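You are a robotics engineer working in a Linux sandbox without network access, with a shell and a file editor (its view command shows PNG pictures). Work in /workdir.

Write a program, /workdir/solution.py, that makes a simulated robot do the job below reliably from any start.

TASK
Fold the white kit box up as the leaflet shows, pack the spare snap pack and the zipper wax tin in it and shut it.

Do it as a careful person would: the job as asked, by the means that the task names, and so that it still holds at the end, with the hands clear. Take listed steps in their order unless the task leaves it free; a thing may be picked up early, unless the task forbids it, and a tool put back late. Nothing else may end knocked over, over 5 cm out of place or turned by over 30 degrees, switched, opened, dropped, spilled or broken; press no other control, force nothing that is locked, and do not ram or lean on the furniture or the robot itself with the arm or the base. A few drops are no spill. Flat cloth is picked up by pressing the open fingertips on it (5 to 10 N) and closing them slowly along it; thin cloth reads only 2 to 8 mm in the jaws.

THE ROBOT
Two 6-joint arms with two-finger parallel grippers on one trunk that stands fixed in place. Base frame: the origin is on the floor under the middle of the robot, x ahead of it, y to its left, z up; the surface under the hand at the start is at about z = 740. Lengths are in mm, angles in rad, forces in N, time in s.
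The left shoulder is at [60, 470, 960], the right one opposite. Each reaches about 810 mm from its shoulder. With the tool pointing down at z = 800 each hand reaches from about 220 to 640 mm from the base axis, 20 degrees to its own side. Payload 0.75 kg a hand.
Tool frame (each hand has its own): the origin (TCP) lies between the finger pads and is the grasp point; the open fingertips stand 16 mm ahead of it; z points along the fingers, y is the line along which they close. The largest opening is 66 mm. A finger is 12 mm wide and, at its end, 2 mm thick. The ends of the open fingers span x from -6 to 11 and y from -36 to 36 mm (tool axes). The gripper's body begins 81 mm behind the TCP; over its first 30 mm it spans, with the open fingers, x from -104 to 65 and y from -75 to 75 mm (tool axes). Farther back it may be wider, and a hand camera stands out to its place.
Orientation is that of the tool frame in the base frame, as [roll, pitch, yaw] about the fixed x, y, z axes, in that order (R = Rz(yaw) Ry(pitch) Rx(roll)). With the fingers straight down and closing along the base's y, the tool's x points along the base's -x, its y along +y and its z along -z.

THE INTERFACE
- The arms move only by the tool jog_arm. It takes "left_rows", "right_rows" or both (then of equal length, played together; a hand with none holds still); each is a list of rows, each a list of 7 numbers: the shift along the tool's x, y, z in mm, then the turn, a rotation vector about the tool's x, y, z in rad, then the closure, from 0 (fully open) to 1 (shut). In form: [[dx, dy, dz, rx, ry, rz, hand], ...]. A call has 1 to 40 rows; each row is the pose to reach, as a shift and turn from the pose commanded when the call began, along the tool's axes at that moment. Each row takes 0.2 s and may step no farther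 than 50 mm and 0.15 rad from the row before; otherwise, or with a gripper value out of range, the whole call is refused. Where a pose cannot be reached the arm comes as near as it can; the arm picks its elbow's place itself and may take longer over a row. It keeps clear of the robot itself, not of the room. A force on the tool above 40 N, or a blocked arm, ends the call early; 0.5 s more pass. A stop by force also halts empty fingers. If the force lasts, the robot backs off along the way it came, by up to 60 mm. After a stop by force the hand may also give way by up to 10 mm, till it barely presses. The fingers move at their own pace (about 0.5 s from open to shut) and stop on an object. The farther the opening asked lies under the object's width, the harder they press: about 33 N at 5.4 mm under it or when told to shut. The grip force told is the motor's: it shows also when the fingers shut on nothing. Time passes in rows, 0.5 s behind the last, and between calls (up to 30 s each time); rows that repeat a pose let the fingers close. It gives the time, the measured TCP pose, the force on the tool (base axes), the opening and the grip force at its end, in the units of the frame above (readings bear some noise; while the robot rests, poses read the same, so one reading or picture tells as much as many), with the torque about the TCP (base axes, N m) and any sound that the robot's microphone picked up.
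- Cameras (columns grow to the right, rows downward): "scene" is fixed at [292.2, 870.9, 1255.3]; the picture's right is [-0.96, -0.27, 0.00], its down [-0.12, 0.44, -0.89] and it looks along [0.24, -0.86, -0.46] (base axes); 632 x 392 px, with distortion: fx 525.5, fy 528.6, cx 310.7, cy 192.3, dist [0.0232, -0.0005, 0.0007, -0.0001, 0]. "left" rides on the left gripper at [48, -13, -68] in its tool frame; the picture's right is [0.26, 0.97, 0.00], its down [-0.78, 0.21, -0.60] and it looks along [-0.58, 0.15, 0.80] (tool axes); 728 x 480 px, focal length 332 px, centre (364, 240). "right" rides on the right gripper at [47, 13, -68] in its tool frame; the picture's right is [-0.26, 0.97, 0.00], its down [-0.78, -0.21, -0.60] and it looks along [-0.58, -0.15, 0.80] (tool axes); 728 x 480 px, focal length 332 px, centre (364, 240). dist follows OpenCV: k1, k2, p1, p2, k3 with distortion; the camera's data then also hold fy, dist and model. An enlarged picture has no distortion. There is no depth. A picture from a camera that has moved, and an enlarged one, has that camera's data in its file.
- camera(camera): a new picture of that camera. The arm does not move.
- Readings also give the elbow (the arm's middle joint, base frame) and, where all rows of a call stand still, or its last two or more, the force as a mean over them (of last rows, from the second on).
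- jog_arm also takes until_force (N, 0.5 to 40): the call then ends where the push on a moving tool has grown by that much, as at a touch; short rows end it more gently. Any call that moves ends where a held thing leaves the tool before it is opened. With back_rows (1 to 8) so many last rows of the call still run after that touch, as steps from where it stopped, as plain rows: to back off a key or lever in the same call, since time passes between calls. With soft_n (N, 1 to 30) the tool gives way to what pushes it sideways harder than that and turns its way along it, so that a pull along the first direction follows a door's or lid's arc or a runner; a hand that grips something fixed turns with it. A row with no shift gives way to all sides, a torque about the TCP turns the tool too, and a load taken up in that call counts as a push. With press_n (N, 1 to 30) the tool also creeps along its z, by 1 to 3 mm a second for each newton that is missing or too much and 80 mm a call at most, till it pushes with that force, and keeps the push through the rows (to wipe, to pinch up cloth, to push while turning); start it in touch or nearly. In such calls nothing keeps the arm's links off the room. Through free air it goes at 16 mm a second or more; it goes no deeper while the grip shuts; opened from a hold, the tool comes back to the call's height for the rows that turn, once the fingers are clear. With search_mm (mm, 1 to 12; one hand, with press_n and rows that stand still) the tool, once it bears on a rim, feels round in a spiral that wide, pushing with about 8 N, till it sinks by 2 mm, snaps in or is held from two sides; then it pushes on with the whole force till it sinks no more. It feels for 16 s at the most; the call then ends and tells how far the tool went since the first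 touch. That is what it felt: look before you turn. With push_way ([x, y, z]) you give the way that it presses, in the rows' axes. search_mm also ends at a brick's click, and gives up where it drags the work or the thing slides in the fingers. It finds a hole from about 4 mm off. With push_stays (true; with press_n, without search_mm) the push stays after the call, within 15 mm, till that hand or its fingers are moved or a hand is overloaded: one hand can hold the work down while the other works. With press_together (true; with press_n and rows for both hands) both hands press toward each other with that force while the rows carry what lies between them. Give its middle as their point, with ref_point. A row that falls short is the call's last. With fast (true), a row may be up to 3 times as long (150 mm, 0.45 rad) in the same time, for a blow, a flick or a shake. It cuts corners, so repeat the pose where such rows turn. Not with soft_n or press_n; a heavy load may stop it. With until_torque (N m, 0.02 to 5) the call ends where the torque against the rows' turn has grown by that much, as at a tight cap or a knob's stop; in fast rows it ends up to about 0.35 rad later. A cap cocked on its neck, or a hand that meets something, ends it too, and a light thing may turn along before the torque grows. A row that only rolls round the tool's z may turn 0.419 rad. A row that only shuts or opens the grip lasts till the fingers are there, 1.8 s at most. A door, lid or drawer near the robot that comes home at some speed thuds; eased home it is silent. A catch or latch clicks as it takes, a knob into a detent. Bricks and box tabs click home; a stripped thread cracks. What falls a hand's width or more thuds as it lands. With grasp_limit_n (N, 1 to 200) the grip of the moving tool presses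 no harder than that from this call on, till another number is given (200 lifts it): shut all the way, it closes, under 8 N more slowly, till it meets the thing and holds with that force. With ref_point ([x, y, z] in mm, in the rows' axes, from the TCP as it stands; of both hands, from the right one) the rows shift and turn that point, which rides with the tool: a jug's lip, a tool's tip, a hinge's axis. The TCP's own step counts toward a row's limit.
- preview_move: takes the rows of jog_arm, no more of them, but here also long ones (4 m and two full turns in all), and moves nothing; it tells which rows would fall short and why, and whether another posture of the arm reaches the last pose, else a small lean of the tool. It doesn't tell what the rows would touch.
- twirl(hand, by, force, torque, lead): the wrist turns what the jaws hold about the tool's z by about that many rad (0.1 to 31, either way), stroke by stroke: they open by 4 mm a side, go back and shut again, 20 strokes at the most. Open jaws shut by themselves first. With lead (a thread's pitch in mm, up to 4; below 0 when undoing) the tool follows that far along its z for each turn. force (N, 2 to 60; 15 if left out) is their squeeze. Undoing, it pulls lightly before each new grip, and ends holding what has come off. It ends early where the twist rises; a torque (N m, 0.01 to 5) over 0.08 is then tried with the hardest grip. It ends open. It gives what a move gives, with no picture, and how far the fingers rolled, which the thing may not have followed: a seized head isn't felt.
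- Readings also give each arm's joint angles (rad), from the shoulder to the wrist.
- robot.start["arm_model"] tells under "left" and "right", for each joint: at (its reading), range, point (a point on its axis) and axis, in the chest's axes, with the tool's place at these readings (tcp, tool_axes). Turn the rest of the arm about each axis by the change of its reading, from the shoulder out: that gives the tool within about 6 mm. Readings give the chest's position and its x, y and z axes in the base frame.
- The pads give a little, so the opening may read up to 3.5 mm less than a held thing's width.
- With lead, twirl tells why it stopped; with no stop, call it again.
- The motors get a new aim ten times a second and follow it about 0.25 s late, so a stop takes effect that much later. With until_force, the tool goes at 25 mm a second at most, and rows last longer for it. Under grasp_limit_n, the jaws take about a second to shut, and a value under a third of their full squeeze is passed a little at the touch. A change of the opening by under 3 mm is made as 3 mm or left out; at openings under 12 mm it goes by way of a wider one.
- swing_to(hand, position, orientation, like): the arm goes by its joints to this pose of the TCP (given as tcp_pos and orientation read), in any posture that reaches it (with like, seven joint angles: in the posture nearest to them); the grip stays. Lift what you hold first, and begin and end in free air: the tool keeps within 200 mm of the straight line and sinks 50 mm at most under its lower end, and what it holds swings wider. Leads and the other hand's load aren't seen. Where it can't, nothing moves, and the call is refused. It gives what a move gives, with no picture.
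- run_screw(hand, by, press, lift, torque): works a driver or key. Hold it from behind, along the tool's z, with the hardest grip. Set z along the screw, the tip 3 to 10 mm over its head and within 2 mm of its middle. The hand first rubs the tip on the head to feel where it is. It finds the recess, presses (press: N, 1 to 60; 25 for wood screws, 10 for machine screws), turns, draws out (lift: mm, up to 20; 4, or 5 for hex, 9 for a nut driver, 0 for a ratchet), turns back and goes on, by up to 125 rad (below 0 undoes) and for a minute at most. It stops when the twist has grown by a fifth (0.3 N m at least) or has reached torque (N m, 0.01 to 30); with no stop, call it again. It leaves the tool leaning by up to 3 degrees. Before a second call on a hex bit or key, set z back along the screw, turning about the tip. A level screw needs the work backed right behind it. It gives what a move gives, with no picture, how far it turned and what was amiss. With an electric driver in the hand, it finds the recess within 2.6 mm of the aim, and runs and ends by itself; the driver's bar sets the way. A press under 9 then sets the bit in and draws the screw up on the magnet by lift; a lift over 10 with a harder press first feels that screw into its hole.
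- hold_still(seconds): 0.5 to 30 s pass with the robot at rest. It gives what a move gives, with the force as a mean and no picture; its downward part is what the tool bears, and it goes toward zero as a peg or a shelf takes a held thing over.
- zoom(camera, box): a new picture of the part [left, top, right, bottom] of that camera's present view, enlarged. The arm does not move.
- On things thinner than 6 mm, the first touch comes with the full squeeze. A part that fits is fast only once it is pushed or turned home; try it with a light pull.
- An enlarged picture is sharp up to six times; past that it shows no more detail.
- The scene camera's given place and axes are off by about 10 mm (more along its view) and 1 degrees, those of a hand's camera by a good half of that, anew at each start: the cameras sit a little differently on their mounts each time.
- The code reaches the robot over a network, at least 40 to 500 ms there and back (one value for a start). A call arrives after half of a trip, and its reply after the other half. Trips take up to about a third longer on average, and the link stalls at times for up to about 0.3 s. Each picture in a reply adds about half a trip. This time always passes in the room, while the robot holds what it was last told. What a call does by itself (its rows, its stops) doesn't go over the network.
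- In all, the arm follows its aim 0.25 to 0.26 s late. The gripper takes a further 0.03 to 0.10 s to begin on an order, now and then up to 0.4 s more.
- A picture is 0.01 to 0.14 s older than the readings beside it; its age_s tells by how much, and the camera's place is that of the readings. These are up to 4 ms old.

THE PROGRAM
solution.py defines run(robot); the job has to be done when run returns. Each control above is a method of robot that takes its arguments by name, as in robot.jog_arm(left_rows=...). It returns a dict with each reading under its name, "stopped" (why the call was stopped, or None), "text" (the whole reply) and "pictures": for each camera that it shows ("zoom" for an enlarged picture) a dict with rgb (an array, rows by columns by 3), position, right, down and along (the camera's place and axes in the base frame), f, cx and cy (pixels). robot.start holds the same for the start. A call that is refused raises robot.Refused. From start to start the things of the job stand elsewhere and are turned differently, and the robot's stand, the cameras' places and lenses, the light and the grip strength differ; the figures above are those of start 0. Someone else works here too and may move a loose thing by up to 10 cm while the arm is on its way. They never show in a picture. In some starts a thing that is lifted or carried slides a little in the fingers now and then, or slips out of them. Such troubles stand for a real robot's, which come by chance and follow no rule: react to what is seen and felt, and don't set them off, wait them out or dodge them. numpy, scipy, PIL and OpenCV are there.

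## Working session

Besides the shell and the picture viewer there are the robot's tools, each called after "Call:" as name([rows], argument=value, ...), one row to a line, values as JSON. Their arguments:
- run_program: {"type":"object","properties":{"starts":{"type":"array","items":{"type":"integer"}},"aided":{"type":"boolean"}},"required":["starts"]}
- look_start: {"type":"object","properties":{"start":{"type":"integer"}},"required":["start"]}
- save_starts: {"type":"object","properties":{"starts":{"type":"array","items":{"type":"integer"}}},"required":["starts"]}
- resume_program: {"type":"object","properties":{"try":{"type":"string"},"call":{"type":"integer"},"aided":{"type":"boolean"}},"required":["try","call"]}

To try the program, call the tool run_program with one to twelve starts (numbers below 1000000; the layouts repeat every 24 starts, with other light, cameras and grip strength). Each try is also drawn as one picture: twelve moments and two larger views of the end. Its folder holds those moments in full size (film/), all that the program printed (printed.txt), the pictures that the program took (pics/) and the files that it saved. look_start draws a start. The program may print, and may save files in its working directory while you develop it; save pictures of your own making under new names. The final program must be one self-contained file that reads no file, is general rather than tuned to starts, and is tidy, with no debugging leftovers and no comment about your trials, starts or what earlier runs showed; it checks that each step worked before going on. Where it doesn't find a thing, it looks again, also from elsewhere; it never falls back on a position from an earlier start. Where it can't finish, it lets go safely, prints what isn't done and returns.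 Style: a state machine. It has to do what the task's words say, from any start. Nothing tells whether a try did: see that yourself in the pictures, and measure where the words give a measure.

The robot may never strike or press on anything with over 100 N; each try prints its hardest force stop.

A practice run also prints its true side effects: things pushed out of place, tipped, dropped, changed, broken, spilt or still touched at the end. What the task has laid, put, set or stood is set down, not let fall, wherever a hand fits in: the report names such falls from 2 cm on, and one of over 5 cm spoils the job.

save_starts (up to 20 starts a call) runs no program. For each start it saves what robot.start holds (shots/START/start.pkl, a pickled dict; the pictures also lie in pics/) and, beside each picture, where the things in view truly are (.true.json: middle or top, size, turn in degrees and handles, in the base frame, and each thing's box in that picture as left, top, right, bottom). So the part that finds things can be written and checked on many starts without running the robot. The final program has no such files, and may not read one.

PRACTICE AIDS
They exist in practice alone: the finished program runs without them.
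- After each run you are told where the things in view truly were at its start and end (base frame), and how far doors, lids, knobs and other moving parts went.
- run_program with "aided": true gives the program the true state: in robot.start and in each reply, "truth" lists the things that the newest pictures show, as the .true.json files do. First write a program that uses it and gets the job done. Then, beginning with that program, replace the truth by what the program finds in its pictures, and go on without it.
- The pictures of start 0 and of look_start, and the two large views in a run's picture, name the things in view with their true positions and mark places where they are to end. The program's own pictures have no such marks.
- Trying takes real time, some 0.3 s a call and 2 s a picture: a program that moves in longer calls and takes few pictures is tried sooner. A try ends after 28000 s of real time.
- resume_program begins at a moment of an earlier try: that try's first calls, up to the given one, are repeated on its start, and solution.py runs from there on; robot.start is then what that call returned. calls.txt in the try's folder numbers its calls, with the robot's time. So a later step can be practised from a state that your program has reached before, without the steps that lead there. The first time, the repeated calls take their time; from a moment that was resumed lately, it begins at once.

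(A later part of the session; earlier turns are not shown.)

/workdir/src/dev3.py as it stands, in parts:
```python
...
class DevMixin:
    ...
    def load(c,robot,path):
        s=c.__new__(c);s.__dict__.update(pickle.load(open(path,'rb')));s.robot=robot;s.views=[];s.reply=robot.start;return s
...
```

```bash
cd /workdir
python - <<'E'
import json,glob,pickle,sys,math
sys.path.insert(0,'src')
from ops import *
rooms=pickle.load(open('rooms.pkl','rb'))
for n in range(24):
    T=json.load(open(glob.glob(f'shots/{n}/pics/*scene*.true.json')[0]))['things']
    d={t['name']:t for t in T}
    cam=json.load(open([f for f in glob.glob(f'shots/{n}/pics/*scene*.json') if 'true' not in f][0]))
    o=f"{n:2d} edge {rooms[n].edge:.0f} back {rooms[n].back:.0f} cam {np.round(cam['position'])} box {d['white kit box']['centre'][:2]} {d['white kit box']['yaw']}"
    for k in ('spare snap pack','zipper wax tin'):
        t=d.get(k)
        o+=f" | {t['centre'][:2]} {t['yaw']} r={math.hypot(t['centre'][0]-60,t['centre'][1]+470):.0f}" if t else ' | -'
    print(o,[k for k in d if not k.startswith('white kit') and k not in('spare snap pack','zipper wax tin')])
print(d['spare snap pack'],d['zipper wax tin'])
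E
cat src/room.py
```

```text
 0 edge 310 back 365 cam [ 292.  871. 1255.] box [441.0, 39.0] -12.0 | [490.0, -372.0] -129.0 r=441 | [463.0, -247.0] -159.0 r=461 []
 1 edge 260 back 340 cam [ 203.  810. 1117.] box [422.0, -42.0] -14.0 | [433.0, -338.0] -40.0 r=396 | [318.0, -263.0] 31.0 r=331 []
 2 edge 260 back 376 cam [ 244.  889. 1184.] box [448.0, 65.0] 35.0 | [404.0, -247.0] 80.0 r=410 | [316.0, -220.0] -74.0 r=358 []
 3 edge 261 back 354 cam [ 217.  839. 1146.] box [427.0, 3.0] -2.0 | [462.0, -292.0] 83.0 r=440 | [380.0, -239.0] -59.0 r=395 []
 4 edge 175 back 446 cam [ 194. -882. 1150.] box [414.0, 114.0] 136.0 | [573.0, -359.0] -75.0 r=525 | [341.0, -246.0] -121.0 r=359 []
 5 edge 258 back 366 cam [ 158.  828. 1188.] box [453.0, -7.0] 18.0 | [487.0, -234.0] 82.0 r=488 | [332.0, -231.0] -173.0 r=362 []
 6 edge 258 back 359 cam [  91.  799. 1242.] box [477.0, -48.0] 25.0 | [430.0, -284.0] 138.0 r=414 | [322.0, -243.0] 75.0 r=347 []
 7 edge 258 back 360 cam [ 189.  770. 1239.] box [447.0, -22.0] 21.0 | [451.0, -282.0] -133.0 r=434 | [341.0, -242.0] 56.0 r=362 []
 8 edge 258 back 363 cam [  36. -795. 1200.] box [432.0, -19.0] 21.0 | [602.0, -225.0] -41.0 r=595 | [359.0, -261.0] 1.0 r=365 []
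 9 edge 256 back 377 cam [ 142.  918. 1102.] box [453.0, 70.0] 13.0 | [429.0, -223.0] -169.0 r=444 | [336.0, -224.0] 113.0 r=370 []
10 edge 310 back 400 cam [ 122. -732. 1085.] box [435.0, 42.0] 2.0 | [668.0, -241.0] -91.0 r=650 | [519.0, -252.0] 139.0 r=508 []
11 edge 260 back 363 cam [ 235. -721. 1220.] box [400.0, 32.0] -29.0 | [554.0, -212.0] -9.0 r=557 | [381.0, -226.0] -29.0 r=403 []
12 edge 253 back 374 cam [ 146.  825. 1083.] box [410.0, 29.0] 11.0 | [527.0, -258.0] -147.0 r=513 | [430.0, -288.0] -105.0 r=412 []
13 edge 260 back 400 cam [ 139. -779. 1040.] box [435.0, -34.0] 34.0 | [550.0, -249.0] 149.0 r=538 | [443.0, -270.0] 52.0 r=432 []
14 edge 312 back 337 cam [ 688. -513. 1097.] box [416.0, 293.0] 67.0 | [585.0, 110.0] -9.0 r=782 | [437.0, 85.0] -76.0 r=671 ['kit box leaflet']
15 edge 264 back 360 cam [ 278.  828. 1157.] box [457.0, 19.0] 12.0 | [515.0, -270.0] -14.0 r=497 | [335.0, -247.0] 66.0 r=354 []
16 edge 261 back 348 cam [ 200.  838. 1209.] box [424.0, 148.0] 150.0 | [529.0, -242.0] 49.0 r=521 | [436.0, -319.0] 28.0 r=405 []
17 edge 306 back 351 cam [  73. 1162. 1383.] box [457.0, 62.0] -16.0 | [411.0, -301.0] 143.0 r=390 | [359.0, -210.0] -154.0 r=396 []
18 edge -120 back 297 cam [  55.  734. 1147.] box [465.0, 27.0] 9.0 | [661.0, -192.0] 100.0 r=662 | [526.0, -216.0] 169.0 r=531 []
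19 edge 255 back 369 cam [ 166.  835. 1153.] box [416.0, -7.0] 6.0 | [344.0, -257.0] -98.0 r=355 | [450.0, -261.0] 97.0 r=442 []
20 edge 306 back 378 cam [ 281.  940. 1140.] box [463.0, 6.0] 1.0 | [494.0, -266.0] 61.0 r=480 | [401.0, -258.0] 152.0 r=402 []
21 edge 308 back 373 cam [ 285.  867. 1182.] box [441.0, 42.0] -13.0 | [396.0, -218.0] -30.0 r=420 | [664.0, -131.0] -124.0 r=693 []
22 edge 258 back 363 cam [ 276.  931. 1132.] box [370.0, -21.0] -6.0 | [547.0, -222.0] -143.0 r=547 | [456.0, -292.0] 74.0 r=434 []
23 edge 256 back 380 cam [ -41. 1120. 1411.] box [456.0, 131.0] 9.0 | [547.0, -240.0] -179.0 r=539 | [397.0, -219.0] 29.0 r=420 []
{'name': 'spare snap pack', 'centre': [547.0, -240.0, 749.0], 'size': [68.0, 46.0, 18.0], 'yaw': -179.0, 'tilt': 0, 'foot_top_z': [740.0, 758.0], 'box': [310, 151, 336, 166]} {'name': 'zipper wax tin', 'centre': [397.0, -219.0, 749.0], 'size': [50.0, 50.0, 18.0], 'yaw': 29.0, 'tilt': 0, 'foot_top_z': [740.0, 758.0], 'box': [358, 164, 375, 177]}
from space import *
from scipy import ndimage
# ---8<---
# ---------------------------------------------------------------- the table

class Room:
    """The free strip of the table, between its near edge and whatever stands at its back."""

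    def __init__(self, view, box):
        cell = 3.0
        points = grid(np.arange(0, 950, cell), np.arange(-520, 700, cell), TABLE)
        colours, seen = view.colours(points)
        flat = apply(inv(box.T), points)
        card = np.any([within(name, flat, 6) for name in PANELS], 0)
        logs = np.log(colours + 8)
        look = np.stack([logs[..., 0] - logs[..., 2], logs[..., 0] - logs[..., 1], logs.mean(-1)], -1)
        around = ndimage.binary_dilation(card, iterations=14) & ~card & seen
        unlike = look - np.median(look[around], 0)
        wood = np.exp(-0.5 * ((unlike / [0.14, 0.08, 0.4]) ** 2).sum(-1))
        middle = box.point(0, 50)[:2]
        usable = seen & ~card & (np.linalg.norm(points[..., :2] - middle, axis=-1) < 450)
        best = -np.inf
        for angle in np.arange(-70, 70.1, 1.0) * RAD:
            inward = np.array([math.cos(angle), math.sin(angle)])
            bins = (((points[usable][:, :2] - middle) @ inward + 450) / cell).astype(int)
            count = np.bincount(bins, minlength=300)
            mean = np.bincount(bins, wood[usable], 300) / np.maximum(count, 40)
            rise = sum(np.roll(mean, -k) - np.roll(mean, k + 1) for k in (0, 0, 1, 1, 2, 3, 5, 8))[50:140]
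            if rise.max() > best:
                best, self.inward = rise.max(), inward
                self.edge = middle @ inward + (rise.argmax() + 50) * cell - 450
        depth = self.depth(points)
        pale = seen & ~card & (unlike[..., 0] < -0.25) & (unlike[..., 2] > -0.15) & (depth > self.depth(middle))
        pale = ndimage.binary_opening(pale, np.ones((3, 3))) & (np.linalg.norm(points[..., :2] - middle, axis=-1) < 420)
        labels, _ = ndimage.label(pale)
        large = np.bincount(labels.ravel())[labels] * cell ** 2 > 5000
        self.back = np.percentile(depth[pale & large], 0.1) if (pale & large).any() else 400.0

    def depth(self, points):
        """How far in from the table's edge the points lie."""
        return np.asarray(points)[..., :2] @ self.inward - self.edge
```

```bash
cd /workdir; ls; wc -l src/*.py
```

```text
a1.py
a2.py
fit0.py
fit1.py
fit2.py
fit3.py
fits.pkl
geo0.py
geo1.py
mean.npy
mock.py
mont.py
pics
rooms.pkl
runs
scenes.pkl
shots
solution.py
src
start0
t1.py
t10.py
t2.py
t3.py
t4.py
t5.py
t6.py
t7.py
t8.py
t9.py
top.py
   63 src/base.py
   57 src/calib.py
  131 src/card.py
  350 src/craft.py
   86 src/dev.py
   27 src/dev2.py
   40 src/dev3.py
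   42 src/hand0.py
   32 src/kin0.py
  214 src/motion.py
   22 src/ops.py
  265 src/rig.py
   41 src/room.py
  205 src/sight.py
  111 src/space.py
 1686 total
```

```bash
cd /workdir; cat src/base.py src/motion.py src/card.py
```

```text
import copy
import math
import numpy as np
import cv2
from scipy.spatial.transform import Rotation

X, Y, Z = np.eye(3)
RAD = math.pi / 180


def unit(v):
    v = np.asarray(v, float)
    return v / np.linalg.norm(v)


def rot(vector):
    return cv2.Rodrigues(np.asarray(vector, float))[0]


def rotvec(matrix):
    axis = np.array([matrix[2, 1] - matrix[1, 2], matrix[0, 2] - matrix[2, 0], matrix[1, 0] - matrix[0, 1]]) / 2
    sine, cosine = np.linalg.norm(axis), (np.trace(matrix) - 1) / 2
    if cosine < -0.99:
        return Rotation.from_matrix(matrix).as_rotvec()
    return axis * (math.atan2(sine, cosine) / sine) if sine > 1e-12 else axis


def pose(R=None, p=(0, 0, 0)):
    T = np.eye(4)
    if R is not None:
        T[:3, :3] = R
    T[:3, 3] = p
    return T


def inv(T):
    return pose(T[:3, :3].T, -T[:3, :3].T @ T[:3, 3])


def apply(T, points):
    return np.asarray(points, float) @ T[:3, :3].T + T[:3, 3]


def turn_about(point, vector):
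    R = rot(vector)
    return pose(R, np.asarray(point, float) - R @ np.asarray(point, float))


def blend(A, B, t):
    return pose(A[:3, :3] @ rot(t * rotvec(A[:3, :3].T @ B[:3, :3])), (1 - t) * A[:3, 3] + t * B[:3, 3])


def axes(z, x=None, y=None):
    z = unit(z)
    if x is not None:
        x = unit(np.asarray(x, float) - z * (z @ x))
        return np.column_stack([x, np.cross(z, x), z])
    y = unit(np.asarray(y, float) - z * (z @ y))
    return np.column_stack([np.cross(y, z), y, z])


def wrap(a):
    return (a + math.pi) % (2 * math.pi) - math.pi
from base import *
# ---8<---
# ---------------------------------------------------------------- arms

HANDS = ("left", "right")
OTHER = {"left": "right", "right": "left"}
SHOULDER = {"left": np.array([60.0, 470, 960]), "right": np.array([60.0, -470, 960])}
UPPER_ARM, FOREARM, WRIST, ELBOW_OFFSET = 305.9, 300.0, 199.8, 0.1965
JOINT_LOW = np.array([-3.05, -1.7, 0.035, -3.05, -1.833, -3.05])
JOINT_HIGH = np.array([3.05, 1.222, 3.107, 3.05, 2.199, 3.05])
STIFFNESS = np.array([43, 265, 227, 10, 37, 10]) * 1000.0
TIP = 16.0
OPEN = 66.0


def joints(hand, T):
    """Joint angles that put the tool at T (elbow up), stretched out where T is too far."""
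    R = T[:3, :3]
    w = T[:3, 3] - WRIST * R[:, 2] - SHOULDER[hand]
    azimuth, radius = math.atan2(w[1], w[0]), math.hypot(w[0], w[1])
    d = min(max(math.hypot(radius, w[2]), 50), UPPER_ARM + FOREARM - 1e-6)
    bend = math.acos((d * d - UPPER_ARM ** 2 - FOREARM ** 2) / (2 * UPPER_ARM * FOREARM))
    lean = math.atan2(radius, w[2]) - math.atan2(FOREARM * math.sin(bend), UPPER_ARM + FOREARM * math.cos(bend))
    M = (rot(Z * azimuth) @ rot(Y * (lean + bend))).T @ R
    return np.array([azimuth, lean - ELBOW_OFFSET, bend + ELBOW_OFFSET, math.atan2(M[1, 2], M[0, 2]),
                     math.acos(min(max(M[2, 2], -1), 1)), math.atan2(M[2, 1], -M[2, 0])])


def chain(hand, q):
    """The axis of each joint, a point on it, and the tool's pose."""
    links = (0 * Z, rot(Y * ELBOW_OFFSET) @ Z * UPPER_ARM, FOREARM * Z, 0 * Z, 0 * Z, WRIST * Z)
    R, p, directions, points = np.eye(3), SHOULDER[hand], [], []
    for angle, axis, link in zip(q, (Z, Y, Y, Z, Y, Z), links):
        directions.append(R @ axis)
        points.append(p)
        R = R @ rot(axis * angle)
        p = p + R @ link
    return np.array(directions), np.array(points), pose(R, p)


def forward(hand, q):
    return chain(hand, q)[2]


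def tip_of(T):
    return apply(T, TIP * Z)


def trailing(hand, T):
    """How far each joint trails its command by friction, when turning forward and when turning back."""
    radius = np.linalg.norm((T[:3, 3] - SHOULDER[hand])[:2])
    return (np.array([-3.5, 2, -2.5, -5, -4.5, -5]) / 1000,
            np.array([3.2, 6.7 + 0.072 * radius, 15.3, 5, 5, 5]) / 1000)


class Step:
    """A pose for the tool, with the opening of its fingers and the force that their tips are to push with."""

    def __init__(self, T, gap=None, push=(0, 0, 0)):
        self.T, self.gap, self.push = T, gap, np.array(push, float)

    def toward(self, other, t):
        return Step(blend(self.T, other.T, t), (1 - t) * self.gap + t * other.gap, (1 - t) * self.push + t * other.push)

    def shifted(self, shift):
        return Step(pose(p=shift) @ self.T, self.gap)


class Arm:
    """Keeps track of one arm's command and leads it by the offsets, friction and softness of its joints."""

    def __init__(self, hand, reading):
        self.hand = hand
        self.offset = np.zeros(6)
        self.read(reading)
        self.aim = Step(self.told, self.gap)
        self.push = np.zeros(3)

    def read(self, reading):
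        R = Rotation.from_euler("xyz", reading[self.hand + "_orientation"]).as_matrix()
        self.told = pose(R, reading[self.hand + "_tcp_pos"])
        self.q = joints(self.hand, self.told)
        self.gap = reading[self.hand + "_finger_gap"]
        self.force = np.array(reading[self.hand + "_ft_force"], float)

    @property
    def now(self):
        return forward(self.hand, self.q + self.offset)

    @property
    def tip(self):
        return tip_of(self.now)

    @property
    def step(self):
        return Step(self.now, self.aim.gap, self.push)

    def spare(self, T):
        """How far (rad) the arm is at T from its nearest limit or dead point; negative if T is out of reach."""
        q = joints(self.hand, T)
        told = q - self.offset
        return min((told - JOINT_LOW).min() - 0.08, (JOINT_HIGH - told).min() - 0.08, min(q[4], told[4]) - 0.2,
                   min(q[2], told[2]) - ELBOW_OFFSET - 0.2)

    def loaded(self, step):
        """The joint readings that the motors have to aim at for a step, friction aside."""
        q = joints(self.hand, step.T)
        if step.push.any():
            directions, points, _ = chain(self.hand, q)
            q = q + np.cross(directions, tip_of(step.T) - points) @ step.push / STIFFNESS
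        return q - self.offset

    def lead(self, steps):
        """Commands that make the tool pass through the steps."""
        last = self.loaded(self.step)
        lag = wrap(last - joints(self.hand, self.aim.T))
        self.way = np.zeros(6)
        commands = []
        for step in steps:
            q = self.loaded(step)
            change = wrap(q - last)
            moved = np.abs(change) > 0.0015
            self.way[moved] = np.sign(change[moved])
            last = np.where(moved, q, last)
            ahead, back = trailing(self.hand, step.T)
            lag = np.where(self.way > 0, ahead, np.where(self.way < 0, back, lag))
            commands.append(Step(forward(self.hand, q - lag), step.gap))
        self.push = steps[-1].push
        return commands

    def relearn(self):
        """After a move through free air, the reading tells where the command must lie."""
        ahead, back = trailing(self.hand, self.told)
        lag = np.clip(wrap(self.q - joints(self.hand, self.aim.T)), ahead, back)
        lag = np.where(self.way > 0, ahead, np.where(self.way < 0, back, lag))
        self.aim = Step(forward(self.hand, self.q - lag), self.aim.gap)


def between(paths, mm, rad):
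    """Fills in equally long lists of steps so that no hand goes farther than mm or rad at a time."""
    filled = {hand: [] for hand in paths}
    for i in range(1, len(next(iter(paths.values())))):
        count = 1
        for path in paths.values():
            a, b = path[i - 1], path[i]
            D = inv(a.T) @ b.T
            count = max(count, math.ceil(np.linalg.norm(D[:3, 3]) / mm), math.ceil(np.linalg.norm(b.push - a.push) / 4),
                        math.ceil(np.linalg.norm(rotvec(D[:3, :3])) / rad))
        for hand, path in paths.items():
            filled[hand] += [path[i - 1].toward(path[i], (k + 1) / count) for k in range(count)]
    return filled


class Arms:
    def __init__(self, robot):
        self.robot = robot
        self.arm = {hand: Arm(hand, robot.start) for hand in HANDS}
        self.take(robot.start)

    def __getitem__(self, hand):
        return self.arm[hand]

    def take(self, reply):
        self.reply = reply
        for hand, arm in self.arm.items():
            if hand + "_tcp_pos" in reply:
                arm.read(reply)
        return reply

    def send(self, commands, **options):
        """Plays commands; returns False if the robot stopped early."""
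        commands = between({hand: [self[hand].aim] + path for hand, path in commands.items()}, 48, 0.145)
        for first in range(0, len(next(iter(commands.values()))), 40):
            rows = {}
            for hand, path in commands.items():
                rows[hand + "_rows"] = []
                for step in path[first:first + 40]:
                    D = inv(self[hand].aim.T) @ step.T
                    row = [*D[:3, 3], *rotvec(D[:3, :3]), np.clip(1 - step.gap / OPEN, 0, 1)]
                    rows[hand + "_rows"].append([float(value) for value in row])
                self[hand].aim = step
            self.take(self.robot.jog_arm(**rows, **options))
            if self.reply["stopped"]:
                for hand in commands:
                    self[hand].aim, self[hand].push = Step(self[hand].told, self[hand].aim.gap), np.zeros(3)
                return False
        return True

    def move(self, speed, free=False, **paths):
        """Moves the tools through their lists of steps, at speed in mm/s; free says that they end touching nothing."""
        paths = {hand: [self[hand].step] + path for hand, path in paths.items()}
        wanted = between(paths, speed * 0.2, min(0.12, 0.02 + speed * 0.001))
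        done = self.send({hand: self[hand].lead(path) for hand, path in wanted.items()})
        if done and free:
            for hand in paths:
                self[hand].relearn()
        return done

    def place(self, speed, within=1.5, **paths):
        """A move through free air that is corrected until the fingertips are read at their goal."""
        done = self.move(speed, True, **paths)
        for _ in range(2):
            paths = {hand: path[-1:] for hand, path in paths.items()
                     if np.linalg.norm(self[hand].tip - tip_of(path[-1].T)) > within}
            if not done or not paths:
                break
            done = self.move(speed, True, **paths)
        return done

    def grip(self, hand, gap, **options):
        return self.send({hand: [Step(self[hand].aim.T, gap)]}, **options)

    def wait(self, seconds):
        self.take(self.robot.hold_still(seconds=seconds))
from base import *
# ---8<---
# ---------------------------------------------------------------- the box

TABLE = 740.0
HALF_CARD = 1.4
SLOTS = [[(a, -62.3), (a, -57.6), (b, -57.6), (b, -62.3)] for a, b in ((29.5, 65.7), (-65.7, -29.5))]


def mirrored(half):
    """Closes an outline given for u >= 0, from the front to the back."""
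    return list(half) + [(-u, v) for u, v in reversed(half)]


def blank_panels():
    """The flat blank as name: (parent, point on the crease, axis of the fold, outline).

    u runs across the blank, v from the front wall toward the lid, both from the middle of the floor.
    """
    panels = {
        "floor": (None, None, None, mirrored([(86.5, -66.65), (86.5, 66.65)])),
        "front": ("floor", (0, -66.65), (-1, 0), mirrored([(87.8, -121.65), (87.8, -66.65)])),
        "top": ("front", (0, -121.65), (-1, 0), mirrored([(83.6, -128.35), (83.6, -121.65)])),
        "inner": ("top", (0, -128.35), (-1, 0), mirrored([(80.3, -180.3), (83.6, -128.35)])),
        "back": ("floor", (0, 66.65), (1, 0), mirrored([(85.1, 66.65), (85.1, 121.65)])),
        "lid": ("back", (0, 121.65), (1, 0), mirrored([(82.6, 121.65), (82.6, 244.9)])),
        "flap": ("lid", (0, 244.9), (1, 0), mirrored([(77, 244.9), (65.7, 290.7)])),
    }
    ear = [(89.4, 63.2), (139.7, 63.2), (139.7, 102), (129.8, 122), (89.4, 122)]
    wing = [(82 + 47.3 * k / 5, 126.5 + 52.5 * (k / 5) ** 2) for k in range(6)] + [(129.2, 219.2), (82, 237.4)]
    for s in (-1, 1):
        def side(points, w=1):
            return [(s * u, w * v) for u, v in points][::s * w]
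        panels["side", s] = ("floor", (s * 86.5, 0), (0, -s),
                             side([(86.5, -63.2), (141.5, -63.2), (141.5, 63.2), (86.5, 63.2)]))
        for w in (-1, 1):
            panels["ear", s, w] = (("side", s), (s * 114, w * 63.2), (w, 0), side(ear, w))
        panels["wing", s] = ("lid", (s * 82, 0), (0, -s), side(wing))
        panels["tab", s] = ("inner", None, None, side([(31.8, -183.1), (63.2, -183.1), (65, -180.3), (30, -180.3)]))
    return panels


PANELS = blank_panels()
CREASES = [name for name, panel in PANELS.items() if panel[1]]


def lift(points, w=0.0):
    points = np.asarray(points, float)
    return np.concatenate([points, np.full(points.shape[:-1] + (1,), w)], -1)


def sides_of(outline):
    """The corners of a convex outline, the length and direction of its sides and their outward normals."""
    corners = np.array(outline, float)
    along = np.roll(corners, -1, 0) - corners
    length = np.linalg.norm(along, axis=1)
    along /= length[:, None]
    return corners, length, along, np.column_stack([along[:, 1], -along[:, 0]])


SIDES = {name: sides_of(panel[3]) for name, panel in PANELS.items()}


def within(name, points, margin=0.0):
    corners, _, _, normal = SIDES[name]
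    return (points[..., :2] @ normal.T - (corners * normal).sum(1)).max(-1) < margin


def carried_by(crease):
    return [crease] + [n for name, panel in PANELS.items() if panel[0] == crease for n in carried_by(name)]


class Box:
    """Where the box lies (its floor's middle, on the table) and how far each crease is folded, in degrees."""

    def __init__(self, T, angles=None):
        self.T = T
        self.angles = dict.fromkeys(CREASES, 0.0) | (angles or {})

    @staticmethod
    def at(x, y, yaw, angles=None):
        return Box(pose(rot(Z * yaw * RAD), [x, y, TABLE]), angles)

    @property
    def yaw(self):
        return math.atan2(self.T[1, 0], self.T[0, 0]) / RAD

    def bent(self, angles):
        return Box(self.T, self.angles | angles)

    def level(self):
        return Box.at(*self.T[:2, 3], self.yaw, self.angles)

    def point(self, u, v, height=0.0):
        return apply(self.T, [u, v, height])

    def frames(self):
        """For each panel, the transform from the flat blank's coordinates to the room."""
        frames = {None: self.T @ pose(p=Z * HALF_CARD)}
        for name, (parent, point, axis, _) in PANELS.items():
            frames[name] = frames[parent]
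            if point and self.angles[name]:
                frames[name] = frames[parent] @ turn_about(lift(point), lift(axis) * self.angles[name] * RAD)
        del frames[None]
        return frames

    def corners(self):
        return np.vstack([apply(T, lift(SIDES[name][0])) for name, T in self.frames().items()])

    def flat_spots(self):
        """Places for a fingertip on the panels that lie on the table, where it bears on little else."""
        spots = {"floor": [(55, -35), (60, 45)], "front": [(65, -95)], "inner": [(60, -150)], "back": [(62, 95)],
                 "lid": [(62, 145), (62, 222)], "flap": [(48, 266)]}
        spots = {name: [(s * u, v) for u, v in places for s in (-1, 1)] for name, places in spots.items()}
        for s in (-1, 1):
            spots |= {("side", s): [(s * 114, 0)], ("ear", s, -1): [(s * 112, -92)], ("ear", s, 1): [(s * 112, 92)],
                      ("wing", s): [(s * 104, 195)]}
        frames = self.frames()
        return [spot for name, places in spots.items() for spot in places
                if frames[name][2, 2] > 0.998 and apply(frames[name], lift(spot))[2] < TABLE + 5]


def first_hit(frames, eye, points):
    """For rays from the eye through the points, the index of the first panel that each meets, or -1."""
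    nearest, index = np.full(len(points), np.inf), np.full(len(points), -1)
    for k, (name, T) in enumerate(frames.items()):
        origin, way = apply(inv(T), eye), (points - eye) @ T[:3, :3]
        far = (math.copysign(HALF_CARD, origin[2]) - origin[2]) / np.where(way[:, 2] == 0, 1e-9, way[:, 2])
        hit = (far > 0) & (far < nearest) & within(name, origin + far[:, None] * way, 0.1)
        nearest[hit], index[hit] = far[hit], k
    return index
```

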